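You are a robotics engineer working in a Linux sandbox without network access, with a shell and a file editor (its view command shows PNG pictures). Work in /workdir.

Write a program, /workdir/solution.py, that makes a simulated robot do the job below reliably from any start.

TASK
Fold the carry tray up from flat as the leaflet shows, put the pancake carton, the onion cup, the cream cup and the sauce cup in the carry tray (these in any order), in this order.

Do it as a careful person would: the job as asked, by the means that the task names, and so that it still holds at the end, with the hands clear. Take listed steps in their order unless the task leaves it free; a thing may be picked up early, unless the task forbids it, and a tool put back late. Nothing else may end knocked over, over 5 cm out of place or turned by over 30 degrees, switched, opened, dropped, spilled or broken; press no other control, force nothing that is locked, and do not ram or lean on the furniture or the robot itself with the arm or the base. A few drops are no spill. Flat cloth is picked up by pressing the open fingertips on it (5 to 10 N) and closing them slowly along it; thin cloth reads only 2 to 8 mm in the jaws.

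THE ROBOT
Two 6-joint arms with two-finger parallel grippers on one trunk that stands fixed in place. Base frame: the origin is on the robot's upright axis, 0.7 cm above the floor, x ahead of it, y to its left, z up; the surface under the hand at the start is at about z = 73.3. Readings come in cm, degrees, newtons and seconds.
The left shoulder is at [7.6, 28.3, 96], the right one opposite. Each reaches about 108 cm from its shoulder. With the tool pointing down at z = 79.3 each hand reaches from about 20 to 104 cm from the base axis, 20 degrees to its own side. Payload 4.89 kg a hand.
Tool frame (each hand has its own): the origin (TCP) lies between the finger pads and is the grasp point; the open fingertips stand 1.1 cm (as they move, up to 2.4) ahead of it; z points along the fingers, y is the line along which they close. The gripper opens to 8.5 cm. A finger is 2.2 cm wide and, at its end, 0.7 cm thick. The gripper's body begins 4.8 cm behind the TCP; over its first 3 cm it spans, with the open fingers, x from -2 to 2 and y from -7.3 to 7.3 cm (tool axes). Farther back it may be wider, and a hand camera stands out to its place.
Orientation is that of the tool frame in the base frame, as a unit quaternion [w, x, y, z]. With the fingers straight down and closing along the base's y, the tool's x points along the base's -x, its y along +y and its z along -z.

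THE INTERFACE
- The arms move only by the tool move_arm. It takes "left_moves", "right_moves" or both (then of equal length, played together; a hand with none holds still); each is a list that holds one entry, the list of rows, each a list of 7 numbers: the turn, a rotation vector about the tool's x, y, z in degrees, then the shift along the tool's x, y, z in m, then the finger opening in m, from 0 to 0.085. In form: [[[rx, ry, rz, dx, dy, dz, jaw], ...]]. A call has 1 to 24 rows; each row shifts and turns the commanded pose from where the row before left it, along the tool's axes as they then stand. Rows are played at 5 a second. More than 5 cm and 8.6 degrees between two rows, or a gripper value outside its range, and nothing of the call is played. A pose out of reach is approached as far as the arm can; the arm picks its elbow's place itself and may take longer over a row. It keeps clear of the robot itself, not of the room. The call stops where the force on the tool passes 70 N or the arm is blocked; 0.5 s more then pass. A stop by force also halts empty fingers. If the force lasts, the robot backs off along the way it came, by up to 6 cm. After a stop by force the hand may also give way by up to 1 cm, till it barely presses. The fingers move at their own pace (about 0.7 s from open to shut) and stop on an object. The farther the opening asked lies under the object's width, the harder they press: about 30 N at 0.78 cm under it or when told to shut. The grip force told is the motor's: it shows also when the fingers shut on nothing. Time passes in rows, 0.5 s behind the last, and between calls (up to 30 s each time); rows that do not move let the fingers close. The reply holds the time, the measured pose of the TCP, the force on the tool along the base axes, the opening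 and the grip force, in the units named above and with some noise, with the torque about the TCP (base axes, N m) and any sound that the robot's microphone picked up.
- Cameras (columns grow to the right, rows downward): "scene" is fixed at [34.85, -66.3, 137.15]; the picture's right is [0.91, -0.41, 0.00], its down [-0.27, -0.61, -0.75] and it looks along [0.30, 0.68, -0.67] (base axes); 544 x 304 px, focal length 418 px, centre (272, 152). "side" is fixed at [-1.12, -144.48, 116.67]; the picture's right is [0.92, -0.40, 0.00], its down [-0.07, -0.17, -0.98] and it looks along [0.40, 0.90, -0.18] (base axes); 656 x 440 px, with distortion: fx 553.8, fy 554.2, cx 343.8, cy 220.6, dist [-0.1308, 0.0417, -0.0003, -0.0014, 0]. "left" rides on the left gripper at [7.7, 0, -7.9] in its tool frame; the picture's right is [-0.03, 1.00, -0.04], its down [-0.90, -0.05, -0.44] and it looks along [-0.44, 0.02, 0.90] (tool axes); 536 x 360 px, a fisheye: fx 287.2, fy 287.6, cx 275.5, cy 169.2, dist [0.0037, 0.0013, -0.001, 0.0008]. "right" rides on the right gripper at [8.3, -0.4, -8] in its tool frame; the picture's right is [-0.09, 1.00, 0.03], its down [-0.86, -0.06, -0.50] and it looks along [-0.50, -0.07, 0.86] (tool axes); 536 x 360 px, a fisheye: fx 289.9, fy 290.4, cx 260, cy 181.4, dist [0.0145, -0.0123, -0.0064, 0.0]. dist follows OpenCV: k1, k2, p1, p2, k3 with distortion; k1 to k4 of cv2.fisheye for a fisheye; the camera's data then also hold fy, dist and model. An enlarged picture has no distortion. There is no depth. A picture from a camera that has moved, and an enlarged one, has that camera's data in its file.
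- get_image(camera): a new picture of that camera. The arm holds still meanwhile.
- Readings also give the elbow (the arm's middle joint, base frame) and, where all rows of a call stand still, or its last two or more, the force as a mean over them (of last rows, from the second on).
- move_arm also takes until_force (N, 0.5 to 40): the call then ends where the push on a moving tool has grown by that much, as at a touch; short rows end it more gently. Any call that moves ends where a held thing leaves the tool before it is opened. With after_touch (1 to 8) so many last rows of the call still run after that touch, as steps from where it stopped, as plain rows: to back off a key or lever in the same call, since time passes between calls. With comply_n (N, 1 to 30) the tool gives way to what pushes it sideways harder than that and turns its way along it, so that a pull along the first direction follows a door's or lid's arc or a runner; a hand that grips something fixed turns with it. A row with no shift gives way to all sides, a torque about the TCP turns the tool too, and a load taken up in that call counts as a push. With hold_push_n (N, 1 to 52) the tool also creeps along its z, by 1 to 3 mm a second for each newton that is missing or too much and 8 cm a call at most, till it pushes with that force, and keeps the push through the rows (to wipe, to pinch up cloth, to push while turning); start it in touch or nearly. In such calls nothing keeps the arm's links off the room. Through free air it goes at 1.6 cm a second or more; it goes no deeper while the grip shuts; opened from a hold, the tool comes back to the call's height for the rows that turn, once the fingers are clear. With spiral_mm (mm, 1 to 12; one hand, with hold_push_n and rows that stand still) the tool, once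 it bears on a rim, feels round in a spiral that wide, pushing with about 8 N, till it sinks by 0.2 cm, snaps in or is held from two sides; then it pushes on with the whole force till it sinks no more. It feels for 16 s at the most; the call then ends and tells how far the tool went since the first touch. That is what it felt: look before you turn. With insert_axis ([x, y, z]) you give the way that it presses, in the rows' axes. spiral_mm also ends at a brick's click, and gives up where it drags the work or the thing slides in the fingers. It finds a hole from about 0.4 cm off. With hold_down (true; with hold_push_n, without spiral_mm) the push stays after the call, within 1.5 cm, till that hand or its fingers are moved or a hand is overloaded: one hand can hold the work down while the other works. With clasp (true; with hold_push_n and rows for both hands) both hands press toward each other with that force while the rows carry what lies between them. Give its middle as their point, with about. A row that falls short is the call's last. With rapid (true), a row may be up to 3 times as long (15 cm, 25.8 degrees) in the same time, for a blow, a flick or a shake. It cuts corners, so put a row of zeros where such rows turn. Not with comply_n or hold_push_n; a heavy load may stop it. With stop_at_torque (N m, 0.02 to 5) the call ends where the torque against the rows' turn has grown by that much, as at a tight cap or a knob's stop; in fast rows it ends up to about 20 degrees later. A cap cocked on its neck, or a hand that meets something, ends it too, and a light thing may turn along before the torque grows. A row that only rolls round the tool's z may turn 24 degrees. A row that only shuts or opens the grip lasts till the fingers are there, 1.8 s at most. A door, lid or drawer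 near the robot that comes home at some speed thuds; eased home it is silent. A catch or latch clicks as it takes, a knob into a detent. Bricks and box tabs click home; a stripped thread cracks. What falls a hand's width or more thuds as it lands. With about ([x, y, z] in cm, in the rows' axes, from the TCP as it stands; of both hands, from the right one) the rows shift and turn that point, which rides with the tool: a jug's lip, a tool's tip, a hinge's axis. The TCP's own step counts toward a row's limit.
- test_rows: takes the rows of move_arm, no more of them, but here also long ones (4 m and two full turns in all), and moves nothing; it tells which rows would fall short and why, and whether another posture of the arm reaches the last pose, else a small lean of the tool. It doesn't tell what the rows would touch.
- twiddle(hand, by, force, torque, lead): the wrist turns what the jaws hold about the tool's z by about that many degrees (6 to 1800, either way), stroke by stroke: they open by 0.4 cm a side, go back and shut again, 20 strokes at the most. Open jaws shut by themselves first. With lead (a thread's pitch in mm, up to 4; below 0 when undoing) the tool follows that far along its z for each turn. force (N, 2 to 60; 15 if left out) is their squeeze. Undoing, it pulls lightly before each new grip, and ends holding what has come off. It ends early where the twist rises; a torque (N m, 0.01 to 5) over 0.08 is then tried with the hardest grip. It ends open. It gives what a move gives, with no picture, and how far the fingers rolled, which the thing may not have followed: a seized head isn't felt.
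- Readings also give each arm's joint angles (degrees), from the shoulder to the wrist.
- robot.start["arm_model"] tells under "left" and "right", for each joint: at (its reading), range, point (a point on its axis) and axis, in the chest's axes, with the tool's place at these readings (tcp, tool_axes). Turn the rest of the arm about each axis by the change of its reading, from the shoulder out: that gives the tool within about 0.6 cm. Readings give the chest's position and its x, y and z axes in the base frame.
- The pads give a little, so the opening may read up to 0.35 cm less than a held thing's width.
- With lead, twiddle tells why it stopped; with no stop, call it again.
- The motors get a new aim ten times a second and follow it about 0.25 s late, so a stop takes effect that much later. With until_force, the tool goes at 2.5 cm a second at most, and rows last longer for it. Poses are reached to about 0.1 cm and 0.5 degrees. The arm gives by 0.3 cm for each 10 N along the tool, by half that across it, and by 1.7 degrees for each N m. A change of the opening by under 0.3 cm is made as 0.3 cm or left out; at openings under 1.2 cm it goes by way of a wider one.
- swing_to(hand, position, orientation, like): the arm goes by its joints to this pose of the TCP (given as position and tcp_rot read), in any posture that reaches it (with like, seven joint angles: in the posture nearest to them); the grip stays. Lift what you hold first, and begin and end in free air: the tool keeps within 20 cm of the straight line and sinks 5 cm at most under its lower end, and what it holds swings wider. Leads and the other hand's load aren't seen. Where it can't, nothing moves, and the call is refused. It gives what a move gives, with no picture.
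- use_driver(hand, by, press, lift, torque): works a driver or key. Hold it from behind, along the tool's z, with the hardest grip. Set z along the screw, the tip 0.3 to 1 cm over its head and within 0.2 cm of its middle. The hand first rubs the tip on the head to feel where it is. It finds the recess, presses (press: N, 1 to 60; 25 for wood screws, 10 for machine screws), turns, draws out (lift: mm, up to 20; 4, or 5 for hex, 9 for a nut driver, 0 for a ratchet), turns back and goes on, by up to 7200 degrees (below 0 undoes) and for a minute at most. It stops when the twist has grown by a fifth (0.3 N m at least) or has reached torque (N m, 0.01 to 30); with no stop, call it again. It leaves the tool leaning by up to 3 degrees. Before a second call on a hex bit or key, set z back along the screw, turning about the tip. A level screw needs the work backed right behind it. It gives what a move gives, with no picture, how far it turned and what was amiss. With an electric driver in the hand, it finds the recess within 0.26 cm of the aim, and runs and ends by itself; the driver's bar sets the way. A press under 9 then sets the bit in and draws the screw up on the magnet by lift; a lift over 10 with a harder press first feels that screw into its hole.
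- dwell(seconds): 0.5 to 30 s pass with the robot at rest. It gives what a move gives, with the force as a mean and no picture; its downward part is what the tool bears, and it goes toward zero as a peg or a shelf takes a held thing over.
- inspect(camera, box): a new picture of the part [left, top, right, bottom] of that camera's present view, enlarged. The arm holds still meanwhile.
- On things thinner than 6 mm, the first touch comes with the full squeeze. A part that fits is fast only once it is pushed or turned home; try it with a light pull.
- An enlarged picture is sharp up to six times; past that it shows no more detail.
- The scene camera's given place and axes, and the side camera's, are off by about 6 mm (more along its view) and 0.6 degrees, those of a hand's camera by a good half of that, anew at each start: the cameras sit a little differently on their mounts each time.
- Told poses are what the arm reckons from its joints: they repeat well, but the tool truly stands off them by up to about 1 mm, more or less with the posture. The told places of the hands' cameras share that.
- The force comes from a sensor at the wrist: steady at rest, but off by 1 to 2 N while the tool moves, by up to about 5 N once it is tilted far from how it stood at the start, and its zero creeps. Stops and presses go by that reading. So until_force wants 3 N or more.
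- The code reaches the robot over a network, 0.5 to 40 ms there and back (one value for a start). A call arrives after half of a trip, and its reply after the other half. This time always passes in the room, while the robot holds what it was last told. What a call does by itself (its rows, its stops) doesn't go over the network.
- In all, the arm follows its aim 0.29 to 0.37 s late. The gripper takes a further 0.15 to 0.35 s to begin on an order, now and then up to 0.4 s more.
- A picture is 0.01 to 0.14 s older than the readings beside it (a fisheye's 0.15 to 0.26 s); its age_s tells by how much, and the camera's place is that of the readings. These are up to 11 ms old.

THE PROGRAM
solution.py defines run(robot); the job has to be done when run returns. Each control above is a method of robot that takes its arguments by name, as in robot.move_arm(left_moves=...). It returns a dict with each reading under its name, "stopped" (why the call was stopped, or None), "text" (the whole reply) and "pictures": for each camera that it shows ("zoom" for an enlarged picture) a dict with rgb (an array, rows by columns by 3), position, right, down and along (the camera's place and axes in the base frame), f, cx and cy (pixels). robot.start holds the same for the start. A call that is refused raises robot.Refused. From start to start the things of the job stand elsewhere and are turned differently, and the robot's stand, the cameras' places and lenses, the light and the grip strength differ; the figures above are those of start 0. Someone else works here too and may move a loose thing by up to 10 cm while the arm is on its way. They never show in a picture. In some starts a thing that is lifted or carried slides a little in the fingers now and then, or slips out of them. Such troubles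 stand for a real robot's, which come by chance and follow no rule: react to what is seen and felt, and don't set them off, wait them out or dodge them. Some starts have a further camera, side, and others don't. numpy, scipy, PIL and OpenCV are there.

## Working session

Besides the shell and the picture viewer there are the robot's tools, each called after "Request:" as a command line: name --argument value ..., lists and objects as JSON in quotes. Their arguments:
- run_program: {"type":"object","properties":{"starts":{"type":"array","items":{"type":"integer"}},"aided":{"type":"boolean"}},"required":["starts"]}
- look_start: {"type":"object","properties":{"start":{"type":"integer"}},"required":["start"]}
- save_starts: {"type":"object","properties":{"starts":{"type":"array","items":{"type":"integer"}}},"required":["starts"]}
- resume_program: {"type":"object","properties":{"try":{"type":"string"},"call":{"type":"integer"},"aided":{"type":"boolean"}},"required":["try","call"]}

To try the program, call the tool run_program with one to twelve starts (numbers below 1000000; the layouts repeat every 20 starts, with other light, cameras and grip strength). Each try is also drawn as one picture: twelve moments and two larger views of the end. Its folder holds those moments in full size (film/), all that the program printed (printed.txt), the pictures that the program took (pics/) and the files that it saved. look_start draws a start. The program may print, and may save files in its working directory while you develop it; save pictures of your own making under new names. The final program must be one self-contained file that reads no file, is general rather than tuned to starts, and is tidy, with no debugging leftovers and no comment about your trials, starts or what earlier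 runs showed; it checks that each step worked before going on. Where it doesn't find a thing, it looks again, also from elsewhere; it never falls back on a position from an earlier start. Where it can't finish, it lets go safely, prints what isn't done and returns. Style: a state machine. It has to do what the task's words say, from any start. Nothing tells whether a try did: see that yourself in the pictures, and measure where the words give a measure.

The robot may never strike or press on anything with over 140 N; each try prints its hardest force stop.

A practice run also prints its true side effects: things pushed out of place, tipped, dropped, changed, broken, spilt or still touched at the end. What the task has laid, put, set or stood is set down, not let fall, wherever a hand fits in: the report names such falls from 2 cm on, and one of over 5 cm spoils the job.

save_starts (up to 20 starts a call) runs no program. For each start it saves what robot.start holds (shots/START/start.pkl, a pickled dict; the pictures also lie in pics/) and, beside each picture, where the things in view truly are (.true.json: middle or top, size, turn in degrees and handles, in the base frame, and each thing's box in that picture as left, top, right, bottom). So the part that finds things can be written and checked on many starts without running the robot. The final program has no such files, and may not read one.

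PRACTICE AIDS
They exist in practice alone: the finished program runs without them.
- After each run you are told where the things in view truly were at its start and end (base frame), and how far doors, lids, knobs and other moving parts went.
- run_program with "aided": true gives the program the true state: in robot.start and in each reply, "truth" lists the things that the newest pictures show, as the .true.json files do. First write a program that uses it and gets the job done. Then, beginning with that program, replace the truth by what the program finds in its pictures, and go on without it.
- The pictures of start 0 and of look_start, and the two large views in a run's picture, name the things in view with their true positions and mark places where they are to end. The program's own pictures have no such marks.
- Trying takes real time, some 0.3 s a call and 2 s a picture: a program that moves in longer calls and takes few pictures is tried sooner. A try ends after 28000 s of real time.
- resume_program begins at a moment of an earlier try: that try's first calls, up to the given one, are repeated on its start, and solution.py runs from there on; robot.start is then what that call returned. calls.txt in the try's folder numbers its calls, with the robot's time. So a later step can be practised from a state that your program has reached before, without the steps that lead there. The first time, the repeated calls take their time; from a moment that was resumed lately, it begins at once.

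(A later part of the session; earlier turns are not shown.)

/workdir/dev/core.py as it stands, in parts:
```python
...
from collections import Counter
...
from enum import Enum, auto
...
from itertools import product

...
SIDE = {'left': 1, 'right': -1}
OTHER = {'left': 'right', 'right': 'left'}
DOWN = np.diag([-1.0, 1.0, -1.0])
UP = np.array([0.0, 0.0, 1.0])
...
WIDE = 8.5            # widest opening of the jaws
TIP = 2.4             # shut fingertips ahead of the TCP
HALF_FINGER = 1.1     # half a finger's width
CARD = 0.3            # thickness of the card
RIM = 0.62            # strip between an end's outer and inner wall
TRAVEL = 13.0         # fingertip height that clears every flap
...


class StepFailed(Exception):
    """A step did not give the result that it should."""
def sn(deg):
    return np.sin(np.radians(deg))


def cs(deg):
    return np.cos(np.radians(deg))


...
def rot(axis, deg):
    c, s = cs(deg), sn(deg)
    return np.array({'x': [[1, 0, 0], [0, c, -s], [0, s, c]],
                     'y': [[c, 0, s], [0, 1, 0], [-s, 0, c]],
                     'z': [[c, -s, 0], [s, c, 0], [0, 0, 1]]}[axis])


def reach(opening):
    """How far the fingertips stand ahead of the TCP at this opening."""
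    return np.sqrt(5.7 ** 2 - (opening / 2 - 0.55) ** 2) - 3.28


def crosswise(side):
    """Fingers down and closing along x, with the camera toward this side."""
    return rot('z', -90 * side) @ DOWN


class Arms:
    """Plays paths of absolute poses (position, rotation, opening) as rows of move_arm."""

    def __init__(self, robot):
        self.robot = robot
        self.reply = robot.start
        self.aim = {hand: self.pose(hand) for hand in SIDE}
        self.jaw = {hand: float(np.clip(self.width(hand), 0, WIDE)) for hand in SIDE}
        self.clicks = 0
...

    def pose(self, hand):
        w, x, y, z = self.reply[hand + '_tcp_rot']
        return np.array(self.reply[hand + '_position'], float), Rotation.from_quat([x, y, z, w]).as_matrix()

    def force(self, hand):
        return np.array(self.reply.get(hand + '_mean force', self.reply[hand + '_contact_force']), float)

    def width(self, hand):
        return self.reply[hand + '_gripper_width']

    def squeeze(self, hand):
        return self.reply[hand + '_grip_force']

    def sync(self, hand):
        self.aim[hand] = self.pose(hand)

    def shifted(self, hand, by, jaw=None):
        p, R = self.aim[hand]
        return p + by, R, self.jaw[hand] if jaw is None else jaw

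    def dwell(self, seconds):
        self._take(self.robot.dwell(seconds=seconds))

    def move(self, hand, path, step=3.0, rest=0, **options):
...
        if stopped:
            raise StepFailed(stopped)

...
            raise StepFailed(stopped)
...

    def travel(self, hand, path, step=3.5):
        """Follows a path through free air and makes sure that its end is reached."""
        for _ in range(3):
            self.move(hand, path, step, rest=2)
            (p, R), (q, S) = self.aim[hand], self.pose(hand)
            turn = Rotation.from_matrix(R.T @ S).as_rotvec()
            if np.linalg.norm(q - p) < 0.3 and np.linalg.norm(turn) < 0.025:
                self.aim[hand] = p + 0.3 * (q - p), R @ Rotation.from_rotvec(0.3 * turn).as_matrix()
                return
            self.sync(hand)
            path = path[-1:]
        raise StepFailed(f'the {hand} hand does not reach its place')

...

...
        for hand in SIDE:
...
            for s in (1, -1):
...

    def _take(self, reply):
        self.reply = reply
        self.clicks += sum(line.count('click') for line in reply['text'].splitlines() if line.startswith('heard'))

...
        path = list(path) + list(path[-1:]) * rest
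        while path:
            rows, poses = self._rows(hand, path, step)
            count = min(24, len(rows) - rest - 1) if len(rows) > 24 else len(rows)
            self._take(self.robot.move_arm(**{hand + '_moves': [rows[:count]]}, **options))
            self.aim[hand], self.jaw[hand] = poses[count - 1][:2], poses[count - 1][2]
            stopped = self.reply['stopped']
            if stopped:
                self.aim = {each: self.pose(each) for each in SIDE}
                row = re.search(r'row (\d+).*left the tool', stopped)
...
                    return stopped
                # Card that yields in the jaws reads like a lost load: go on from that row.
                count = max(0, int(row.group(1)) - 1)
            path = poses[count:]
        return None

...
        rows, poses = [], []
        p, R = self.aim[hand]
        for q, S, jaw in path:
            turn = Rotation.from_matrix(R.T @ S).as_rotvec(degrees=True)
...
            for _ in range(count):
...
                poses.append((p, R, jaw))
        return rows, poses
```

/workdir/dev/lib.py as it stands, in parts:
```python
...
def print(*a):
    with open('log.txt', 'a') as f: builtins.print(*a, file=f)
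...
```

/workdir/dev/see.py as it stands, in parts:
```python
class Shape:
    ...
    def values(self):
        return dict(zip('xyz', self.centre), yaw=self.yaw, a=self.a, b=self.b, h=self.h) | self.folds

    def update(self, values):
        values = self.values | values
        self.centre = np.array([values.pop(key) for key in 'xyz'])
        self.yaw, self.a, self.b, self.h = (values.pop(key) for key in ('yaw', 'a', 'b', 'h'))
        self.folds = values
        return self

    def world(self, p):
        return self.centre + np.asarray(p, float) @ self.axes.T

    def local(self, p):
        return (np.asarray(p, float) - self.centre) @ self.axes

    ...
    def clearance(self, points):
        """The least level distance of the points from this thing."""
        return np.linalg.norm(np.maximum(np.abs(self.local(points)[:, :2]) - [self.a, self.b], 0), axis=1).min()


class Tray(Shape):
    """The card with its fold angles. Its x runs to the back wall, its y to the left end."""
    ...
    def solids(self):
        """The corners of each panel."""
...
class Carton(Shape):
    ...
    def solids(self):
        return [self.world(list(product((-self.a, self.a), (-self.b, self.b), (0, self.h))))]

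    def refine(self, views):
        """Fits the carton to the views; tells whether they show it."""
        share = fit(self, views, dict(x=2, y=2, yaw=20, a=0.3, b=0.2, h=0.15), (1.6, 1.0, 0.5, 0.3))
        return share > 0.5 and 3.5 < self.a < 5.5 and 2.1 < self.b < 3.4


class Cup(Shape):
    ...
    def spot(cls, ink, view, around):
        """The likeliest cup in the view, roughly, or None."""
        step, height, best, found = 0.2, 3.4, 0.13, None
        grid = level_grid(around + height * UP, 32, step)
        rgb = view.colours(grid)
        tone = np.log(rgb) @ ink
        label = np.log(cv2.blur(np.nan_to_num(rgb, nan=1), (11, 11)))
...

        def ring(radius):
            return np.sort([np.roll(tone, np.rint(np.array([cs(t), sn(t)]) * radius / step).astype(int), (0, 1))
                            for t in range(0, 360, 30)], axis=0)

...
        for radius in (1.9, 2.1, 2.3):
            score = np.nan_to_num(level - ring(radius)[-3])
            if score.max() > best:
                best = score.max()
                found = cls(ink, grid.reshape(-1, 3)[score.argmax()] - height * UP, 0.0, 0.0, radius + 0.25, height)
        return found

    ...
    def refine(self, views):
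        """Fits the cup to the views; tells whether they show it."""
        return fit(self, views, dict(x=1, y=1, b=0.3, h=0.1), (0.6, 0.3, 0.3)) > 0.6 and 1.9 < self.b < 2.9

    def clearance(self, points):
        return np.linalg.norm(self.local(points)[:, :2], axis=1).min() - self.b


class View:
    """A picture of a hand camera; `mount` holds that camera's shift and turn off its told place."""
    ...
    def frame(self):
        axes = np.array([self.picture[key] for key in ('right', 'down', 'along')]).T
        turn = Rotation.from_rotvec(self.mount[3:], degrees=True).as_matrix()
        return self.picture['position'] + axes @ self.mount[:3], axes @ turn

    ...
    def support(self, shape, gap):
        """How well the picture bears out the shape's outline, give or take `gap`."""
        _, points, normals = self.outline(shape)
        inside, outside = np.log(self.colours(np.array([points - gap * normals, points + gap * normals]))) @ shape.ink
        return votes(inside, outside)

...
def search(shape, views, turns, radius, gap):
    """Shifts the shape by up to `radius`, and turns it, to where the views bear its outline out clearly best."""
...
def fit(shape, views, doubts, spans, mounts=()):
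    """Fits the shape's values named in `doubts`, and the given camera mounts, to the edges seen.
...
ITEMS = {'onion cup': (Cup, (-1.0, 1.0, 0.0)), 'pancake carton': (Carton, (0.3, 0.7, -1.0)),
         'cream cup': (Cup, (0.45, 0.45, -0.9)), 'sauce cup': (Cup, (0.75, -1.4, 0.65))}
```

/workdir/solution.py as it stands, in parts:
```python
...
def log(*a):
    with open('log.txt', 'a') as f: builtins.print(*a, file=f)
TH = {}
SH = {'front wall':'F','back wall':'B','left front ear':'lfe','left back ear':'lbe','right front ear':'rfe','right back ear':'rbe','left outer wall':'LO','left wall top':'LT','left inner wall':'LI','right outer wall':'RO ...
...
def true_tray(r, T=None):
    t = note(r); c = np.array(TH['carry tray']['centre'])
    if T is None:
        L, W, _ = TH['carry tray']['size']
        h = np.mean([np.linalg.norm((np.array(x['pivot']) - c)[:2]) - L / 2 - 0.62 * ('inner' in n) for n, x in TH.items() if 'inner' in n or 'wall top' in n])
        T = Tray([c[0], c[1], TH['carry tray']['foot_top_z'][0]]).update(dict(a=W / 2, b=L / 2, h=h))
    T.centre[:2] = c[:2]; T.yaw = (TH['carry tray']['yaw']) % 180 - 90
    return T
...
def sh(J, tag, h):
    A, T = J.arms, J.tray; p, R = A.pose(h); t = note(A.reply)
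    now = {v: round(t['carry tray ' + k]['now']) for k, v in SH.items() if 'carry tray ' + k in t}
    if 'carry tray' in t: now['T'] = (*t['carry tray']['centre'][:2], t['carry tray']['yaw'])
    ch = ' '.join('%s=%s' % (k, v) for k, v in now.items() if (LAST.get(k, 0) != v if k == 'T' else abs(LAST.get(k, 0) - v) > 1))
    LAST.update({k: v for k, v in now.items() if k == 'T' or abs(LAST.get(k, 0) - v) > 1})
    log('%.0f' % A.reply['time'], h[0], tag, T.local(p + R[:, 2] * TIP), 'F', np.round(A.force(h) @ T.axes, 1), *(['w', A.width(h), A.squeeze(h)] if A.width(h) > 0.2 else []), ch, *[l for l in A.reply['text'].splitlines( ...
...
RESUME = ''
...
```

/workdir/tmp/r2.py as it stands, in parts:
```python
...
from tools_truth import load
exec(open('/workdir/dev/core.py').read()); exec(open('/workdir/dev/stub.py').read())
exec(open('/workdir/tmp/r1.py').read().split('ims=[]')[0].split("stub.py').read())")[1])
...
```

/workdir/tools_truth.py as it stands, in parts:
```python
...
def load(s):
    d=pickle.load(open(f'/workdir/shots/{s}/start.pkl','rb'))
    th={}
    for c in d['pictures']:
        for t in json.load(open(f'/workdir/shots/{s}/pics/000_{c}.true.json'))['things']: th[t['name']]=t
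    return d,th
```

```bash
cd /workdir && python3 - <<'EOF'
s=open('dev/see.py').read()
s=s.replace("""        label = np.log(cv2.blur(np.nan_to_num(rgb, nan=1), (11, 11))) @ ink
""","""        label = np.log(cv2.blur(np.nan_to_num(rgb, nan=1), (11, 11)))
        white = label @ [-1, 0, 1] > np.nanmedian(np.log(rgb) @ [-1, 0, 1]) - 0.45
""").replace("level = np.minimum(label, ring(3.3)[7])","level = np.where(white, np.minimum(label @ ink, ring(3.3)[7]), np.nan)")
open('dev/see.py','w').write(s)
s=open('dev/core.py').read()
s=s[:s.index('class Arms:')]+'''class Arms:
    """Plays paths of absolute poses (position, rotation, opening) as rows of move_arm."""

    def __init__(self, robot):
        self.robot = robot
        self.reply = robot.start
        self.aim = {hand: self.pose(hand) for hand in SIDE}
        self.jaw = {hand: float(np.clip(self.width(hand), 0, WIDE)) for hand in SIDE}
        self.clicks = 0
        self.carrier = None

    def pose(self, hand):
        w, x, y, z = self.reply[hand + '_tcp_rot']
        return np.array(self.reply[hand + '_position'], float), Rotation.from_quat([x, y, z, w]).as_matrix()

    def force(self, hand):
        return np.array(self.reply.get(hand + '_mean force', self.reply[hand + '_contact_force']), float)

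    def width(self, hand):
        return self.reply[hand + '_gripper_width']

    def squeeze(self, hand):
        return self.reply[hand + '_grip_force']

    def sync(self, hand):
        self.aim[hand] = self.pose(hand)

    def shifted(self, hand, by, jaw=None):
        p, R = self.aim[hand]
        return p + by, R, self.jaw[hand] if jaw is None else jaw

    def dwell(self, seconds):
        self._take(self.robot.dwell(seconds=seconds))

    def move(self, hand, path, step=3.0, rest=0, **options):
        """Follows the path in rows of `step` cm, then stands still for `rest` rows."""
        stopped = self._play(hand, path, step, rest, options)
        if stopped:
            raise StepFailed(stopped)

    def feel(self, hand, path, step=0.35, force=5):
        """Follows the path up to the first touch; tells whether there was one."""
        stopped = self._play(hand, path, step, 0, dict(until_force=force))
        if stopped and 'changed by' not in stopped:
            raise StepFailed(stopped)
        return bool(stopped)

    def travel(self, hand, path, step=3.5):
        """Follows a path through free air and makes sure that its end is reached."""
        for _ in range(3):
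            self.move(hand, path, step, rest=2)
            (p, R), (q, S) = self.aim[hand], self.pose(hand)
            turn = Rotation.from_matrix(R.T @ S).as_rotvec()
            if np.linalg.norm(q - p) < 0.3 and np.linalg.norm(turn) < 0.025:
                self.aim[hand] = p + 0.3 * (q - p), R @ Rotation.from_rotvec(0.3 * turn).as_matrix()
                return
            self.sync(hand)
            path = path[-1:]
        raise StepFailed(f'the {hand} hand does not reach its place')

    def reaches(self, hand, path):
        rows, _ = self._rows(hand, path, np.inf, np.inf)
        return 'fall short' not in self.robot.test_rows(**{hand + '_moves': [rows]})['text']

    def blinds(self, camera):
        """Boxes round the parts of the grippers that may stand in this hand camera's view."""
        corners = []
        for hand in SIDE:
            (p, R), half, boxes = self.pose(hand), self.width(hand) / 2, []
            for s in (1, -1):
                boxes.append(((-1.4, 1.4), (s * (half - 0.3), s * (half + 2)), (-3, reach(2 * half) + 0.3)))
                boxes.append(((-2.2, 2.2), (s * max(half - 1.5, 0), s * (half + 3.5)), (-6, -2.2)))
            if hand != camera:
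                boxes += [((-5, 5), (-7, 7), (-14, -4.5)), ((0, 11), (-3, 3), (-12, -6))]
            if hand == self.carrier:
                boxes.append(((-4.7, 4.7), (-half, half), (-0.7, 3.5)))
            corners += [p + np.array(list(product(*box))) @ R.T for box in boxes]
        return corners

    def _take(self, reply):
        self.reply = reply
        self.clicks += sum(line.count('click') for line in reply['text'].splitlines() if line.startswith('heard'))

    def _play(self, hand, path, step, rest, options):
        path = list(path) + list(path[-1:]) * rest
        while path:
            rows, poses = self._rows(hand, path, step)
            count = min(24, len(rows) - rest - 1) if len(rows) > 24 else len(rows)
            self._take(self.robot.move_arm(**{hand + '_moves': [rows[:count]]}, **options))
            self.aim[hand], self.jaw[hand] = poses[count - 1][:2], poses[count - 1][2]
            stopped = self.reply['stopped']
            if stopped:
                self.aim = {each: self.pose(each) for each in SIDE}
                row = re.search(r'row (\\d+).*left the tool', stopped)
                if self.carrier or not row:
                    return stopped
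                # Card that yields in the jaws reads like a lost load: go on from that row.
                count = max(0, int(row.group(1)) - 1)
            path = poses[count:]
        return None

    def _rows(self, hand, path, step, twist=8):
        rows, poses = [], []
        p, R = self.aim[hand]
        for q, S, jaw in path:
            turn = Rotation.from_matrix(R.T @ S).as_rotvec(degrees=True)
            count = max(1, int(np.ceil(max(np.linalg.norm(q - p) / step, np.linalg.norm(turn) / twist) - 1e-6)))
            shift, each = (q - p) / count, Rotation.from_rotvec(turn / count, degrees=True).as_matrix()
            for _ in range(count):
                rows.append([float(v) for v in (*turn / count, *R.T @ shift / 100, np.clip(jaw / 100, 0, 0.085))])
                p, R = p + shift, R @ each
                poses.append((p, R, jaw))
        return rows, poses
'''
s=s.replace("TRAVEL = 13.0         # fingertip height that clears every flap\n","TRAVEL = 13.0         # fingertip height that clears every flap\nGRIP = 1.5            # fingertip height over the foot of a thing that is carried\n")
open('dev/core.py','w').write(s)
EOF
cat > dev/job.py <<'EOF'


class Bench:
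    """Moves the hands about the tray and keeps track of where things are."""

    def __init__(self, robot):
        self.arms = Arms(robot)
        self.mounts = {hand: np.zeros(6) for hand in SIDE}
        self.tray = Tray(WORKPLACE)
        self.unsure = []  # for each part that is being folded, the angles that it may have

    def tip(self, hand):
        p, R = self.arms.pose(hand)
        return self.tray.local(p + TIP * R[:, 2])

    def push(self, hand):
        return self.arms.force(hand) @ self.tray.axes

    def go_over(self, hand, pose, height=TRAVEL):
        """Up to the height, across, and down to the pose."""
        level = self.tray.centre[2] + height + TIP
        (p, R), (q, S, jaw) = self.arms.aim[hand], pose
        path = [self.arms.shifted(hand, UP * max(0, level - p[2]))]
        above = q + UP * max(0, level - q[2])
        if Rotation.from_matrix(R.T @ S).magnitude() > 2:
            path.append(((path[0][0] + above) / 2, self.tray.axes @ DOWN, jaw))
        self.arms.travel(hand, path + [(above, S, jaw), pose])

    def park(self, hand):
        pose = self.tray.pose([-2, 30 * SIDE[hand], 24], DOWN, WIDE)
        if np.linalg.norm(self.arms.aim[hand][0] - pose[0]) > 2:
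            self.go_over(hand, pose)

    def view(self, hand, pose=None):
        """A picture from this hand, taken at the pose if one is given."""
        if pose:
            self.go_over(hand, pose)
        picture = self.arms.robot.get_image(camera=hand)['pictures'][hand]
        return View(picture, self.mounts[hand], self.arms.blinds(hand))

    def find_blank(self):
        views = []
        for x, y in ((44, 22), (60, 32), (34, 32)):
            views += [self.view(hand, (np.array([x, e * y, WORKPLACE[2] + 34]), DOWN, WIDE)) for hand, e in SIDE.items()]
            tray = Tray(WORKPLACE)
            search(tray, views, range(-88, 90, 4), 40, 1.2)
            doubts = dict(x=2, y=2, z=1, yaw=5, a=0.5, b=0.7, h=0.2)
            if fit(tray, views, doubts, (2, 1, 0.6), list(self.mounts.values())) > 0.6:
                self.tray = tray
                return
        raise StepFailed('the flat tray is not in sight')

    def measure_blank(self):
        """Feels the blank's height, then fits its place and sizes and the cameras' mounts to several views."""
        arms, tray, views = self.arms, self.tray, []
        self.park('right')
        self.go_over('left', tray.pose([0, 0, 2.5], DOWN))
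        if not arms.feel('left', [tray.pose([0, 0, -2], DOWN)], 0.2):
            raise StepFailed('the blank was not felt')
        arms.move('left', [arms.shifted('left', -0.2 * UP)], rest=3)
        tray.centre[2] += self.tip('left')[2] - CARD
        for hand, e in SIDE.items():
            for p, R in (([0, 0, 14], rot('z', 40 * e) @ DOWN), ([-3, 0, 26], DOWN), ([0, e * 12, 19], crosswise(e))):
                views.append(self.view(hand, tray.pose(p, R, WIDE)))
            self.park(hand)
        doubts = dict(x=2, y=2, yaw=5, a=1, b=1, h=0.5)
        fit(tray, views, doubts, (1.5, 0.7, 0.3, 0.3), list(self.mounts.values()))
        if min(view.support(tray, 0.3) for view in views) < 15:
            raise StepFailed('the views of the blank do not agree')

    def track(self, view, loose):
        """Fits the tray and its folds to the view; a loose tray may have been moved far."""
        tray, known = self.tray, self.tray.values

        def doubts():
            return dict(x=0.5, y=0.5, yaw=2) | {key: 4 for key, angle in tray.folds.items() if abs(angle) > 5}

        if loose:
            search(tray, [view], range(-30, 31, 3), 13, 0.6)
        fit(tray, [view], doubts(), (1.2, 0.5))
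        for options in self.unsure:
            tray.update(max(options, key=lambda folds: view.support(tray.update(folds), 0.25) + 2 * (folds is options[0])))
        if fit(tray, [view], doubts(), (0.6, 0.3)) < 0.55:
            tray.update(known)
            raise StepFailed('the tray does not look as it should')

    def expect(self, *parts):
        """Takes each part's first set of angles as the likeliest until a look tells which it has."""
        self.unsure = parts
        for options in parts:
            self.tray.update(options[0])

    def look(self, hand, loose=False):
        """Looks at the tray from above this hand's end."""
        e = SIDE[hand]
        self.track(self.view(hand, self.tray.pose([0, e * (self.tray.b + 2), 19], crosswise(e), WIDE)), loose)

    def overview(self, hand):
        """Looks at the whole tray with no hand on it; returns the view."""
        self.park(OTHER[hand])
        for p in ([-1, 0, 22], [-7, 0, 30], [-3, 10 * SIDE[hand], 28]):
            view = self.view(hand, self.tray.pose(p, DOWN, WIDE))
            with suppress(StepFailed):
                self.track(view, True)
                return view
        raise StepFailed('the tray is not in sight')

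    def spot(self, name, view):
        """The named item as the view shows it, or None."""
        kind, ink = ITEMS[name]
        eye, axes = view.frame()
        ahead = eye + axes[:, 2] * (self.tray.centre[2] - eye[2]) / axes[2, 2]
        item = kind.spot(ink, view, ahead)
        return item if item and item.refine([view]) else None


class Folder:
    """Folds the card: one hand holds its floor down while the other works."""

    def __init__(self, bench):
        self.bench, self.arms, self.tray = bench, bench.arms, bench.tray
        self.holder = None

    def hold(self, hand, across=True):
        """Presses the floor down, unless this hand does so already, and looks with the other."""
        bench, tray, e = self.bench, self.tray, SIDE[hand]
        if self.holder == hand:
            return
        if self.holder:
            self.let_go()
        if e * bench.tip(OTHER[hand])[1] > -tray.b:
            bench.look(OTHER[hand], loose=True)
        if across:
            R, at, y = rot('x', -12 * e) @ crosswise(e), (HALF_FINGER, 0, TIP), e * (tray.b - 3.2)
        else:
            R, at, y = rot('x', -22 * e) @ DOWN, (0, 0.7 * e, TIP), e * 4.5
        bench.go_over(hand, tray.pose([0, y, tray.h + 1], R, 0, at))
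        meant = bench.tip(hand) * [1, 1, 0] + 0.5 * UP
        if not self.arms.feel(hand, [tray.pose([0, y, -1], R, 0, at)]) or bench.tip(hand)[2] > 1.2:
            raise StepFailed('the floor of the tray was not felt')
        self.holder = hand
        self.bear_down(0, 10)
        self.brace([0, -3 * e * across, 0])
        bench.look(OTHER[hand], loose=True)
        if np.linalg.norm(bench.tip(hand) - meant) > 1.2:
            raise StepFailed('the tray is not held where it should be')

    def bear_down(self, shift, rest):
        arms, hand = self.arms, self.holder
        axis = [float(v) for v in -UP @ arms.aim[hand][1]]
        arms.move(hand, [arms.shifted(hand, shift)], 0.25, rest, hold_push_n=48, hold_down=True, insert_axis=axis)

    def brace(self, force):
        """Makes the holding hand push the tray sideways with this force."""
        self.bear_down((self.arms.force(self.holder) + self.tray.axes @ force) * [1, 1, 0] / 33, 6)

    def let_go(self):
        arms, hand, self.holder = self.arms, self.holder, None
        arms.sync(hand)
        arms.move(hand, [arms.shifted(hand, 3.5 * UP)], 0.5, rest=1)
        arms.sync(hand)

    def pry(self, hand, at, edge, outward, force):
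        """Presses a fingertip on a flat flap's cut edge and lifts it by friction; tells whether it rose.

        at(u, z) is the pose with the fingertip u beyond the hinge and z over the table.
        """
        arms, bench = self.arms, self.bench
        bench.go_over(hand, at(edge + 0.9, 0.6))
        radius, z = edge - 0.35, -0.15
        arms.move(hand, [at(edge + 0.9, z), at(radius, z)], 0.25, rest=3)
        while True:
            push = bench.push(hand)
            z += np.clip((push[2] - 4) / 25, -0.15, 0.1)
            if push @ outward > 6:
                break
            if radius < edge - 1:
                arms.move(hand, [at(edge + 0.9, 0.6)], 0.5)
                return False
            radius -= 0.2
            arms.move(hand, [at(radius, z)], 0.2, rest=3)
        missing = force - push @ outward
        radius -= missing / 27
        # An arm that pulls toward the robot gives way upward.
        z -= 0.01 * missing * max(0, self.tray.axes[0] @ outward)
        arc = [(radius + np.interp(t, [24, 48], [0, 0.15]), t) for t in range(8, 57, 8)]
        arms.move(hand, [at(radius, z)] * 2 + [at(r * cs(t), r * sn(t)) for r, t in arc], rest=1)
        risen = np.linalg.norm(bench.push(hand)) > 2.2
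        arms.move(hand, [at(edge + 0.8, 4)], 1)
        return risen

    def fold_over(self, hand, at, edge, under, top, seconds):
        """Comes in `under` cm below a risen flap's edge, folds it to the angle `top` and keeps it there to set."""
        path = [at(edge + 0.8, 0.6)] * 2
        path += [at(edge * cs(t) + 0.15, max(0.7, edge * sn(t) - np.interp(t, [30, 90], [under, 1.05])))
                 for t in range(30, 91, 10)]
        r = edge - 1.2
        path += [at(r * cs(t) + 0.15 * sn(t), 0.15 + r * sn(t) - 0.15 * cs(t)) for t in np.arange(top, 94, -7)[::-1]]
        self.arms.move(hand, path, 0.8, rest=3)
        self.arms.dwell(seconds)

    def long_wall(self, hand, s):
        bench, tray, e = self.bench, self.tray, SIDE[hand]

        def at(u, z, y=-e):
            return tray.pose([s * (tray.a + u), y, z], DOWN, 0, (s * HALF_FINGER, 0, TIP))

        top = 152 + 2 * s
        for force in (20, 22, 24, 22, 26):
            if tray.folds['wall', s] < 15:
                self.brace([11 * s, 0, 0])
                if not self.pry(hand, at, tray.h, [s, 0, 0], force):
                    bench.expect([wall_at(s, t) for t in (0, 25)])
                    bench.look(hand)
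                    continue
            self.brace([5 * s, 0, 0])
            bench.expect([wall_at(s, t) for t in (87, 0, 25, *range(60, 105, 3))])
            self.fold_over(hand, partial(at, y=5.5 * e), tray.h, 1.9, top, 10)
            self.arms.move(hand, [at(2.5, 4, 5.5 * e)], 1, rest=2)
            bench.look(hand)
            if tray.folds['wall', s] > 80:
                return
            top += 3
        raise StepFailed('a long wall does not stand')

    def ears(self, hand):
        tray, e = self.tray, SIDE[hand]
        self.bench.expect(*[[{('ear', s, e): t} for t in (tray.folds['ear', s, e], 85, *range(-48, 30, 3))] for s in (1, -1)])
        self.bench.look(hand)
        for _ in range(3):
            angles = {s: tray.folds['ear', s, e] for s in (1, -1) if tray.folds['ear', s, e] < 55}
            if not angles:
                return
            self.bench.expect(*[[{('ear', s, e): t} for t in (85, *range(-48, 30, 3))] for s in angles])
            for s, angle in angles.items():
                self.ear(hand, s, angle)
            self.bench.look(hand)
        raise StepFailed('an ear does not stay in')

    def ear(self, hand, s, angle):
        arms, tray, e = self.arms, self.tray, SIDE[hand]
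        hinge = np.array([s * (tray.a + 0.28), e * (tray.b - 0.35)])

        def at(t):
            along, normal = np.array([-s * sn(t), e * cs(t)]), np.array([s * cs(t), e * sn(t)])
            return tray.pose([*hinge + 4 * along + normal * (0.15 + np.abs(normal) @ [HALF_FINGER, 0.9]), 1.6], DOWN)

        self.bench.go_over(hand, at(min(angle, -10) - 15))
        arms.move(hand, [at(t) for t in np.linspace(-14, 145, 12)], rest=3)
        arms.dwell(6)
        arms.move(hand, [at(t) for t in np.linspace(130, 55, 6)], rest=1)

    def room_for_crease(self, hand):
        """Points of the table that the finger sweeps beyond an end flap."""
        tray = self.tray
        return tray.world([(x, SIDE[hand] * (tray.b + 2 * tray.h + u), 0)
                           for x in np.linspace(-1.9, 1.9, 7) for u in np.linspace(0.4, 3.5, 6)])

    def crease(self, hand):
        """Bends an end flap's inner wall up, so that the jaws can take it."""
        bench, tray, e = self.bench, self.tray, SIDE[hand]
        edge = tray.h - 0.2

        def at(u, z):
            return tray.pose([0, e * (tray.b + tray.h + RIM + u), z], crosswise(e), 0, (-HALF_FINGER, 0, TIP))

        for force in (15, 17, 19, 21):
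            if tray.folds['inner', e] < 12 and not self.pry(hand, at, edge, [0, e, 0], force):
                bench.expect([end_at(e, 0, 0, t) for t in (0, 22)])
            else:
                bench.expect([end_at(e, 0, 0, t) for t in (54, 0, *range(22, 90, 4))])
                self.fold_over(hand, at, edge, 0.8, 111, 3)
                self.arms.move(hand, [at(edge + 0.5, 3.5)], 1, rest=1)
            bench.look(hand)
            if tray.folds['inner', e] > 42:
                return
        raise StepFailed('an end flap does not bend up')

    def lift_end(self, hand):
        """Takes the inner wall and pulls the outer wall off the table with it."""
        arms, bench, tray, e = self.arms, self.bench, self.tray, SIDE[hand]

        def at(outer, inner, jaw):
            u = (tray.h + RIM) * cs(outer) + (tray.h - 2) * cs(outer + inner)
            z = (tray.h + RIM) * sn(outer) + (tray.h - 2) * sn(outer + inner) + CARD / 2
            return tray.pose([0, e * (tray.b + u), z], rot('x', e * (outer + inner - 90)) @ DOWN, jaw)

        bench.go_over(hand, at(0, 70, 5))
        arms.move(hand, [at(0, 70, 0)], rest=2)
        bench.expect([end_at(e, t, 0, 54) for t in (28, *range(0, 60, 4))])
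        arms.move(hand, [at(t, 68 - t * 0.27, 0) for t in range(10, 61, 10)], 0.6, rest=2)
        arms.move(hand, [arms.shifted(hand, 0, WIDE)], rest=2)
        arms.travel(hand, [tray.pose([0, e * (tray.b + 7), 11.5], DOWN, WIDE)], 1)
        bench.look(hand)
        if tray.folds['outer', e] < 17:
            raise StepFailed('an end wall does not rise')

    def roll_end(self, hand):
        """Stands an end wall up, rolls it over the ears and presses its tabs into the floor."""
        arms, bench, tray, e = self.arms, self.bench, self.tray, SIDE[hand]
        h, x = tray.h, np.copysign(4.3, e * tray.yaw)

        def at(v, z, jaw=0, tilt=0):
            """The inner finger's pad v within the outer wall's hinge."""
            return tray.pose([x, e * (tray.b - v), z], rot('x', -e * tilt) @ DOWN, jaw, (0, -e * jaw / 2, reach(jaw)))

        def arc(t):
            v = 0.11 + 3.6 * sn(t) - 0.15 * cs(t) - np.interp(t, [70, 100], [0.8, 0])
            return v, h + 0.79 + 3.6 * cs(t) + 0.15 * sn(t)

        bench.go_over(hand, at(-h - 3.5, 1.2, tilt=20))
        bench.expect([end_at(e, 90, 92, 88)]
                     + [end_at(e, t, *bend) for t in range(24, 80, 5) for bend in ((0, 54), (20, 85))])
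        arms.move(hand, [at(-h - 1, 1.4, tilt=20), at(-3.8, h - 2, tilt=10), at(-1.8, h - 1.4)], 0.6, rest=2)
        arms.dwell(6)
        arms.move(hand, [at(-1.8, h), at(-0.9, h + 1.2), at(*arc(55)), at(*arc(70)), at(3.2, h + 1.3)], 0.6, rest=2)
        arms.move(hand, [at(3.2, h + 1.3, jaw) for jaw in np.linspace(1.2, 5.2, 11)], rest=3)
        arms.move(hand, [at(*arc(t), 5.2) for t in range(90, 141, 10)], 0.5, rest=2)
        clicks, (v, z) = arms.clicks, arc(140)
        arms.move(hand, [at(v, z, jaw) for jaw in np.linspace(4.8, v + 0.4, 6)], rest=3)
        for jaw, z in ((2.2, 1.7), (1.5, 1.3), (0.9, 1.2)):
            arms.move(hand, [at(jaw - 0.12, z, jaw)], 0.3, rest=6)
        seated = self.press_tabs(OTHER[hand], -x)
        arms.move(hand, [arms.shifted(hand, 7 * UP)], 0.8)
        bench.overview(hand)
        if tray.folds['outer', e] < 82 or not (seated or arms.clicks >= clicks + 2):
            raise StepFailed('the tabs of an end wall are not in')

    def press_tabs(self, hand, x):
        """Presses on the end wall that the other hand pinches; tells whether it sank to its seat."""
        arms, bench, tray, e = self.arms, self.bench, self.tray, -SIDE[hand]

        def way(tilt):
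            R = rot('x', tilt * e) @ crosswise(-e)
            return [tray.pose(p, R) for p in ([0, -4 * e, 10], [x, e * (tray.b - 3), 9],
                                              [x, e * (tray.b - 0.6), tray.h + 1.4], [x, e * (tray.b - 0.6), tray.h])]

        def press(force):
            for _ in range(8):
                if bench.push(hand)[2] > force:
                    break
                arms.move(hand, [arms.shifted(hand, -0.35 * UP)], 0.2, rest=3)

        self.let_go()
        path = next((way(tilt) for tilt in (25, 30) if arms.reaches(hand, way(tilt))), way(36))
        arms.travel(hand, path[:3], 2)
        arms.move(hand, path[3:], 0.3, rest=2)
        press(30)
        arms.move(OTHER[hand], [arms.shifted(OTHER[hand], 0, 2.0)], rest=2)
        press(32)
        arms.dwell(2)
        seated = bench.push(hand)[2] > 25 and abs(bench.tip(hand)[2] - tray.h) < 0.25
        arms.move(hand, [arms.shifted(hand, 5 * UP)], 0.6)
        arms.travel(hand, path[:1])
        return seated


def wall_at(s, angle):
    """The fold angles of a long wall, whose ears lag behind as it rises."""
    return {('wall', s): angle, ('ear', s, 1): -0.2 * angle, ('ear', s, -1): -0.2 * angle}


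def end_at(e, outer, rim, inner):
    return {('outer', e): outer, ('rim', e): rim, ('inner', e): inner}


class Loader:
    """Finds the items, takes them gently and sets them down."""

    def __init__(self, bench):
        self.bench, self.arms, self.tray = bench, bench.arms, bench.tray
        self.items = {}  # where each item was last seen
        self.origin = None

    def note(self, view, names=ITEMS):
        """Looks for the named items in the view; returns the names of those found."""
        found = {name: item for name in names if (item := self.bench.spot(name, view))}
        self.items.update(found)
        return set(found)

    def survey(self, hand):
        self.bench.park(hand)
        return self.note(self.bench.view(hand))

    def hand_for(self, name):
        return 'left' if self.tray.local(self.items[name].centre)[1] > 0 else 'right'

    def in_tray(self, name):
        return np.all(np.abs(self.tray.local(self.items[name].centre)[:2]) < [self.tray.a - 1.5, self.tray.b - 2])

    def seek(self, name):
        """Looks for the item from over where it was last seen, then from other places."""
        places = [(x, y) for x in (-6, -22, 8) for y in (30, -30)] + [(-4, 0), (-8, 45), (-8, -45)]
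        if name in self.items:
            places.insert(0, self.tray.local(self.items.pop(name).centre)[:2] - [5, 0])
        for x, y in places:
            hand = 'left' if y > 0 else 'right'
            pose = self.tray.pose([x, y, 28], DOWN, WIDE)
            self.bench.park(OTHER[hand])
            if self.arms.reaches(hand, [pose]) and name in self.note(self.bench.view(hand, pose)):
                return
        raise StepFailed(f'the {name} is not in sight')

    def slot(self, name):
        """Where the item is to stand in the tray, and whether it is gripped across the tray."""
        tray, carton = self.tray, self.items['pancake carton']
        radius = max(item.b for item in self.items.values() if isinstance(item, Cup))
        spare = 2 * (tray.a - 0.15 - carton.b - radius)
        gap = np.clip((spare - 2.1) / 2, 0.4, 1.0)
        front = -tray.a + 0.15 + max(2.1, (spare - gap) / 2 + 0.4) + carton.b
        back = front + carton.b + gap + radius
        return {'onion cup': ([front, carton.a + 0.5, CARD], True), 'pancake carton': ([front, -radius - 0.5, CARD], True),
                'cream cup': ([back, radius + 1.2, CARD], False), 'sauce cup': ([back, -radius - 1.2, CARD], False)}[name]

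    def grip_turn(self, name, wanted):
        """The turn of the hand, near the one wanted, at which the fingers have room beside the item."""
        item = self.items[name]
        others = [self.tray] + [other for other in self.items.values() if other is not item]

        def merit(yaw):
            fingers = [(x, s * (item.b + y), 0) for x in (-1.1, 1.1) for y in (1, 2.6) for s in (1, -1)]
            room = min(other.clearance(item.centre + np.array(fingers) @ rot('z', yaw).T) for other in others)
            return min(room, 2) - abs(yaw - wanted) / 200

        if isinstance(item, Carton):
            return wanted + (item.yaw - wanted + 90) % 180 - 90
        return max(wanted + np.arange(-90, 91, 15), key=merit)

    def take(self, name):
        """Grips the item, just firmly enough; returns the hand."""
        arms, bench, hand = self.arms, self.bench, self.hand_for(name)
        wanted, views = self.tray.yaw / 2 - 30 * SIDE[hand], []
        for _ in range(6):
            item = self.items[name]
            item.yaw = self.grip_turn(name, wanted)
            height = item.h + 1 if views else TRAVEL + 2
            bench.go_over(hand, item.pose([0, 0, height], DOWN, WIDE), min(height, TRAVEL))
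            view = bench.view(hand)
            if not self.note(view, [name]):
                raise StepFailed(f'the {name} is no longer where it was')
            views = (views if np.linalg.norm(self.items[name].centre - item.centre) < 0.5 else []) + [view]
            if len(views) == 2:
                break
        item = self.items[name]
        if len(views) < 2 or not item.refine(views):
            raise StepFailed(f'the {name} does not keep its place')
        item.yaw = self.grip_turn(name, wanted)
        width = 2 * item.b
        jaw, at = min(WIDE, width + 2), (0, 0, reach(width))
        arms.travel(hand, [item.pose([0, 0, item.h + 0.8], DOWN, jaw, at)])
        if arms.feel(hand, [item.pose([0, 0, GRIP], DOWN, jaw, at)], force=4):
            raise StepFailed(f'the fingers met something beside the {name}')
        self.origin = arms.aim[hand]
        for jaw in width + np.arange(0.31, -1, -0.31):
            arms.move(hand, [arms.shifted(hand, 0, jaw)], rest=2)
            if arms.squeeze(hand) > 5:
                arms.carrier = hand
                return hand
        raise StepFailed(f'the {name} is not between the fingers')

    def lower(self, pose, depth):
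        """Lowers what is carried till it touches, `depth` past the pose at most; returns its height over the pose."""
        arms, hand = self.arms, self.arms.carrier
        if arms.squeeze(hand) < 1.5:
            raise StepFailed('the load slipped from the fingers')
        arms.feel(hand, [(pose[0] - depth * UP, pose[1], arms.jaw[hand])], 0.3, force=3)
        return arms.pose(hand)[0][2] - pose[0][2]

    def release(self):
        arms, hand, self.arms.carrier = self.arms, self.arms.carrier, None
        arms.move(hand, [arms.shifted(hand, 0, arms.width(hand) + 0.9)], rest=2)
        arms.move(hand, [arms.shifted(hand, 6 * UP)], 0.7)

    def set_aside(self, shift=np.zeros(3), height=TRAVEL):
        """Sets what is carried on the table, this far from where it was taken."""
        hand, (p, R) = self.arms.carrier, self.origin
        self.bench.go_over(hand, (p + shift + 1.2 * UP, R, self.arms.jaw[hand]), height)
        self.lower((p + shift, R), 0.6)
        self.release()

    def clear(self, hand, room):
        """Moves any item a little aside that stands on the given points of the table."""
        for _ in range(4):
            name = next((name for name in self.survey(hand) if self.items[name].clearance(room) < 0.4), None)
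            if not name:
                return
            self.take(name)
            item = self.items[name]
            outline = item.solids()[0]
            others = [other for other in self.items.values() if other is not item]

            def merit(shift):
                gaps = [other.clearance(outline + shift) for other in others]
                gaps += [item.clearance(other.solids()[0] - shift) for other in others]
                return 3 * min(item.clearance(room - shift), 1.5) + min(gaps + [4]) - 0.1 * np.linalg.norm(shift)

            shifts = [self.tray.axes @ [far * cs(t), SIDE[hand] * far * sn(t), 0]
                      for far in (2, 3, 4, 5, 6) for t in range(0, 181, 15)]
            self.set_aside(max(shifts, key=merit), GRIP + 1)
        raise StepFailed('an item stays in the way of an end flap')

    def stow(self, name):
        """Carries the item over the wall and sets it down in its slot."""
        arms, bench, tray, hand = self.arms, self.bench, self.tray, self.arms.carrier
        slot, across = self.slot(name)

        def at(lift):
            R = crosswise(SIDE[hand]) if across else DOWN
            return tray.pose(slot + (GRIP + lift) * UP, R, arms.jaw[hand], (0, 0, reach(arms.width(hand))))

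        lift = tray.h + 1.5
        arms.move(hand, [arms.shifted(hand, 2 * UP)], 0.5)
        bench.go_over(hand, at(lift), GRIP + lift)
        known = tray.values
        bench.track(bench.view(hand), loose=False)
        moved = np.hypot(tray.values['x'] - known['x'], tray.values['y'] - known['y'])
        tray.update(known)
        if moved > 0.6:
            raise StepFailed('the tray has moved')
        if self.lower(at(0), 0.8) > 1.6:
            raise StepFailed(f'the {name} met something on its way into the tray')
        self.release()
        self.items[name].centre = tray.world([*slot[:2], 0])


class State(Enum):
    FIND_BLANK = auto()
    LONG_WALL = auto()
    EARS = auto()
    CREASE = auto()
    LIFT_END = auto()
    ROLL_END = auto()
    FETCH = auto()
    STOW = auto()
    CHECK = auto()
    DONE = auto()


class Job:
    """The state machine. Each state checks its own result and names the next; a failed one is tried again."""

    TRIES = 5

    def __init__(self, robot):
        self.bench = Bench(robot)
        self.folder = self.loader = None
        self.walls, self.ear_ends, self.ends = [1, -1], ['right', 'left'], ['left', 'right']
        self.waiting = list(ITEMS)

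    def run(self):
        state, failures = State.FIND_BLANK, Counter()
        while state is not State.DONE:
            try:
                state = getattr(self, state.name.lower())()
                self.bench.expect()
            except (StepFailed, self.bench.arms.robot.Refused) as problem:
                print(f'{state.name}: {problem}')
                failures[state, self.undone()] += 1
                self.back_off()
                if failures[state, self.undone()] >= self.TRIES:
                    print('Not done:', self.undone())
                    break
                state = {State.STOW: State.FETCH}.get(state, state)
        for hand in SIDE:
            with suppress(StepFailed, self.bench.arms.robot.Refused):
                self.bench.park(hand)

    def undone(self):
        steps = ['folding up the long walls'] * bool(self.walls) + [f'folding in the {end} ears' for end in self.ear_ends]
        steps += [f'locking the {end} end wall' for end in self.ends]
        return ', '.join(steps + [f'putting the {name} in the tray' for name in self.waiting])

    def back_off(self):
        """Sets down what is carried, takes both hands off the work and looks how the tray stands."""
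        arms, bench = self.bench.arms, self.bench
        calmly = suppress(StepFailed, arms.robot.Refused)
        if arms.carrier and arms.squeeze(arms.carrier) > 1.5:
            with calmly:
                self.loader.set_aside()
        arms.carrier, holder = None, self.folder and self.folder.holder
        for hand in sorted(SIDE, key=lambda each: each == holder):
            with calmly:
                if hand == holder:
                    self.folder.let_go()
                elif arms.width(hand) > 0.15:
                    arms.move(hand, [arms.shifted(hand, 0, arms.width(hand) + 1)], rest=2)
                arms.move(hand, [arms.shifted(hand, UP * max(0, TRAVEL - bench.tip(hand)[2]))], 1, rest=2)
                arms.sync(hand)
        if self.folder:
            with calmly:
                bench.overview(min(SIDE, key=lambda hand: SIDE[hand] * bench.tip(hand)[1]))

    def find_blank(self):
        self.bench.find_blank()
        self.bench.measure_blank()
        self.folder, self.loader = Folder(self.bench), Loader(self.bench)
        return State.LONG_WALL

    def long_wall(self):
        self.folder.hold('left', across=False)
        self.folder.long_wall('right', self.walls[0])
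        self.walls.pop(0)
        return State.LONG_WALL if self.walls else State.EARS

    def ears(self):
        self.folder.hold(OTHER[self.ear_ends[0]])
        self.folder.ears(self.ear_ends[0])
        self.ear_ends.pop(0)
        return State.EARS if self.ear_ends else State.CREASE

    def crease(self):
        hand = self.ends[0]
        room = self.folder.room_for_crease(hand)
        if any(self.loader.items[name].clearance(room) < 0.4 for name in self.loader.survey(hand)):
            if self.folder.holder:
                self.folder.let_go()
            self.loader.clear(hand, room)
        self.folder.hold(OTHER[hand])
        self.folder.crease(hand)
        return State.LIFT_END

    def lift_end(self):
        self.folder.hold(OTHER[self.ends[0]])
        if self.bench.tray.folds['outer', SIDE[self.ends[0]]] < 17:
            self.folder.lift_end(self.ends[0])
        return State.ROLL_END

    def roll_end(self):
        self.folder.hold(OTHER[self.ends[0]])
        self.folder.roll_end(self.ends[0])
        self.ends.pop(0)
        return State.CREASE if self.ends else State.FETCH

    def fetch(self):
        loader, name = self.loader, self.waiting[0]
        for unseen in ITEMS.keys() - loader.items.keys() - {name}:
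            if unseen not in loader.items:
                loader.seek(unseen)
        loader.seek(name)
        if loader.in_tray(name):
            return State.CHECK
        self.bench.park(OTHER[loader.hand_for(name)])
        loader.take(name)
        return State.STOW

    def stow(self):
        self.loader.stow(self.waiting[0])
        return State.CHECK

    def check(self):
        name = self.waiting[0]
        hand = min(SIDE, key=lambda each: SIDE[each] * self.bench.tip(each)[1])
        if name not in self.loader.note(self.bench.overview(hand)):
            self.loader.seek(name)
        if self.loader.in_tray(name):
            self.waiting.pop(0)
        return State.FETCH if self.waiting else State.DONE


def run(robot):
    Job(robot).run()
EOF
python3 - <<'EOF'
s=open('/workdir/dev/core.py').read()
s=s.replace("from enum import Enum, auto\n","from contextlib import suppress\nfrom enum import Enum, auto\nfrom functools import partial\n")
s=s.replace("WIDE = 8.5 ","WORKPLACE = np.array([60.0, 0.0, 74.0])  # middle of the hands' reach, at about table height\nWIDE = 8.5 ")
open('/workdir/dev/core.py','w').write(s)
EOF
cat > dev/hooks.py <<'EOF'
import sys, traceback
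KEY={('wall',1):'back wall',('wall',-1):'front wall'}
for _e,_n in ((1,'left'),(-1,'right')):
    KEY.update({('outer',_e):_n+' outer wall',('rim',_e):_n+' wall top',('inner',_e):_n+' inner wall',('ear',1,_e):_n+' back ear',('ear',-1,_e):_n+' front ear'})
class Spy:
    def __init__(self, robot): self._r = robot; self.start = robot.start; self.Refused = robot.Refused; self.n = 0; self.hand = 'left'
    def __getattr__(self, k):
        f = getattr(self._r, k)
        def call(**a):
            self.n += 1
            for h in SIDE:
                if h + '_moves' in a: self.hand = h
            r = f(**a); note(r); self.last = r; return r
        return call
G = {}
def who():
    n = [f.name for f in traceback.extract_stack()]
    n = [x for x in n if x not in ('who', 'take_', '_play', 'move', 'travel', 'feel', 'dwell', 'view_', 'view', 'track_', 'spot_', 'note', '<dictcomp>')]
    return n[-2] + '>' + n[-1] if n[-1] in ('go_over', 'look', 'overview', 'park', 'bear_down') else n[-1]
def take_(self, reply, f=Arms._take):
    f(self, reply); w = who()
    if 'go_over' not in w or reply['stopped'] or self.carrier: sh(G['job'].bench, '#%d %s' % (self.robot.n, w), self.robot.hand)
Arms._take = take_
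def view_(self, hand, pose=None, f=Bench.view):
    v = f(self, hand, pose); pic = dict(v.picture); pic['rgb'] = cv2.imencode('.png', pic['rgb'])[1]; G['v'] = G.get('v', -1) + 1
    with open('views.pkl', 'ab') as o: pickle.dump(dict(tag=who(), hand=hand, pic=pic, poses={k: self.arms.pose(k) for k in SIDE}, jaws={k: self.arms.width(k) for k in SIDE}, truth=dict(TH), blinds=self.arms.blinds(hand), mount=self.mounts[hand].copy(), tray=self.tray.values, unsure=self.unsure), o)
    return v
Bench.view = view_
def compare(T):
    s = ' '.join('%s=%.0f' % (SH[KEY[k]], t) + ('/%.0f' % TH['carry tray ' + KEY[k]]['now'] if 'carry tray ' + KEY[k] in TH else '') for k, t in T.folds.items() if abs(t - G.get(k, 0)) > 4)
    G.update({k: t for k, t in T.folds.items() if abs(t - G.get(k, 0)) > 4})
    if 'carry tray' not in TH: return '%s %.1f %s' % (T.centre, T.yaw, s)
    t = TH['carry tray']
    return 'err %s %.1f %s' % (-T.local([*t['centre'][:2], t['foot_top_z'][0]]), (T.yaw - t['yaw']) % 180 - 90, s)
def track_(self, view, loose, f=Bench.track):
    try: f(self, view, loose)
    finally: log('  SEE v%d' % G['v'], who(), 'q%.2f' % fit.share, compare(self.tray))
Bench.track = track_
def spot_(self, name, view, f=Bench.spot):
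    it = f(self, name, view)
    if it: log('  ITEM v%d' % G['v'], who(), name[:5], 'q%.2f' % fit.share, self.tray.local(it.centre)[:2], *(['err', (it.centre - TH[name]['centre'])[:2], 'dw %.2f dh %.2f' % (2 * it.b - TH[name]['size'][1], it.h - TH[name]['size'][2]), 'tilt', TH[name]['tilt']] if name in TH else ['w %.2f' % (2 * it.b)]))
    return it
Bench.spot = spot_
def snapshot(J):
    b = J.bench
    return dict(tray=b.tray.values, mounts=b.mounts, aim=b.arms.aim, jaw=b.arms.jaw, carrier=b.arms.carrier, holder=J.folder and J.folder.holder, reply={k: v for k, v in b.arms.reply.items() if k != 'pictures'},
                items=J.loader and {n: i.values for n, i in J.loader.items.items()}, origin=J.loader and J.loader.origin, todo={k: v for k, v in J.__dict__.items() if isinstance(v, list)}, n=b.arms.robot.n)
def wrap(name):
    f = getattr(Job, name)
    def state(self):
        log('== STATE', name, 'call', self.bench.arms.robot.n)
        with open('snaps.pkl', 'ab') as o: pickle.dump(dict(snapshot(self), state=name), o)
        try: return f(self)
        except Exception as p: log('!! FAILED', name, p); raise
        finally:
            if name == 'find_blank':
                T = self.bench.tray; log('  BLANK q%.2f' % fit.share, T.centre, '%.1f' % T.yaw, np.array([T.a, T.b, T.h]), compare(T), *self.bench.mounts.values())
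                if 'carry tray' in TH: X = true_tray({}); log('  dims err', np.array([T.a - X.a, T.b - X.b, T.h - X.h]))
    setattr(Job, name, state)
for _s in State:
    if hasattr(Job, _s.name.lower()): wrap(_s.name.lower())
def run(robot):
    note(robot.start); spy = Spy(robot)
    if RESUME:
        S = pickle.loads(bytes.fromhex(RESUME)); spy.start = S['reply']; spy.n = S['n']
    G['job'] = J = Job(spy)
    if RESUME:
        b = J.bench; b.tray.update(S['tray']); b.mounts = S['mounts']; b.arms.aim, b.arms.jaw, b.arms.carrier = S['aim'], S['jaw'], S['carrier']
        J.folder, J.loader = Folder(b), Loader(b); J.folder.holder = S['holder']; J.loader.origin = S['origin']; J.__dict__.update(S['todo'])
        J.loader.items = {n: ITEMS[n][0](ITEMS[n][1], [0, 0, 0], 0, 0, 0, 0).update(v) for n, v in S['items'].items()}
        J.find_blank = lambda: State[S['state'].upper()]
    if 'experiment' in globals(): return experiment(J)
    J.run(); log('END clicks', J.bench.arms.clicks, 'undone:', J.undone())
EOF
cat > build.py <<'EOF'
"""build.py final | dev [run call] [+extra.py]"""
import sys, pickle
args = [a for a in sys.argv[1:] if not a.startswith('+')]; extra = [a[1:] for a in sys.argv[1:] if a.startswith('+')]
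rd = lambda n: open(f'/workdir/dev/{n}.py').read()
s = rd('core') + rd('see') + rd('job')
if args[0] == 'final':
    s = ''.join(l for l in s.splitlines(True) if not l.rstrip().endswith('#DEV'))
else:
    res = ''
    if len(args) > 1:
        f = open(f'/workdir/runs/{args[1]}/snaps.pkl', 'rb')
        while True:
            S = pickle.load(f)
            if S['n'] == int(args[2]): res = pickle.dumps(S).hex(); print(S['state']); break
    s += rd('dbg') + f'RESUME = {res!r}\n' + rd('hooks') + ''.join(open(e).read() for e in extra)
compile(s, 'solution.py', 'exec'); open('/workdir/solution.py', 'w').write(s); print(len(s.splitlines()), 'lines')
EOF
python3 build.py dev && python3 -c "import solution" && (python3 -m pyflakes solution.py 2>&1 | head)
```

```text
1247 lines
python3.13: No module named pyflakes
```

```bash
cd /workdir && python3 - <<'EOF'
s=open('dev/job.py').read()
def rep(a,b):
    global s
    assert s.count(a)==1,(s.count(a),a); s=s.replace(a,b)
rep("""        path = [at(edge + 0.8, 0.6)] * 2
""","""        if self.bench.tip(hand)[2] > 8:
            self.bench.go_over(hand, at(edge + 0.8, 4))
        path = [at(edge + 0.8, 0.6)] * 2
""")
rep("""            views = (views if np.linalg.norm(self.items[name].centre - item.centre) < 0.5 else []) + [view]
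""","""            views = views + [view] if np.linalg.norm(self.items[name].centre - item.centre) < 0.7 else []
""")
rep("""        arms.feel(hand, [(pose[0] - depth * UP, pose[1], arms.jaw[hand])], 0.3, force=3)
        return arms.pose(hand)[0][2] - pose[0][2]
""","""        for _ in range(3):
            arms.feel(hand, [(pose[0] - depth * UP, pose[1], arms.jaw[hand])], 0.3, force=3)
            height = arms.pose(hand)[0][2] - pose[0][2]
            if height < 0.4:
                break
        return height
""")
rep("""        if self.loader.in_tray(name):
            self.waiting.pop(0)
""","""        if not self.loader.in_tray(name):
            raise StepFailed(f'the {name} is not in the tray')
        self.waiting = [each for each in ITEMS if not self.loader.in_tray(each)]
""")
rep("{State.STOW: State.FETCH}","{State.STOW: State.FETCH, State.CHECK: State.FETCH}")
open('dev/job.py','w').write(s)
EOF
cat > rep.py <<'EOF'
class F:
    def __init__(s, n): s.p = f'/workdir/dev/{n}.py'; s.s = open(s.p).read()
    def __call__(s, a, b):
        assert s.s.count(a) == 1, (s.s.count(a), a); s.s = s.s.replace(a, b); open(s.p, 'w').write(s.s)
EOF
python3 build.py dev && python3 -c "import solution"
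```

```text
1254 lines
```

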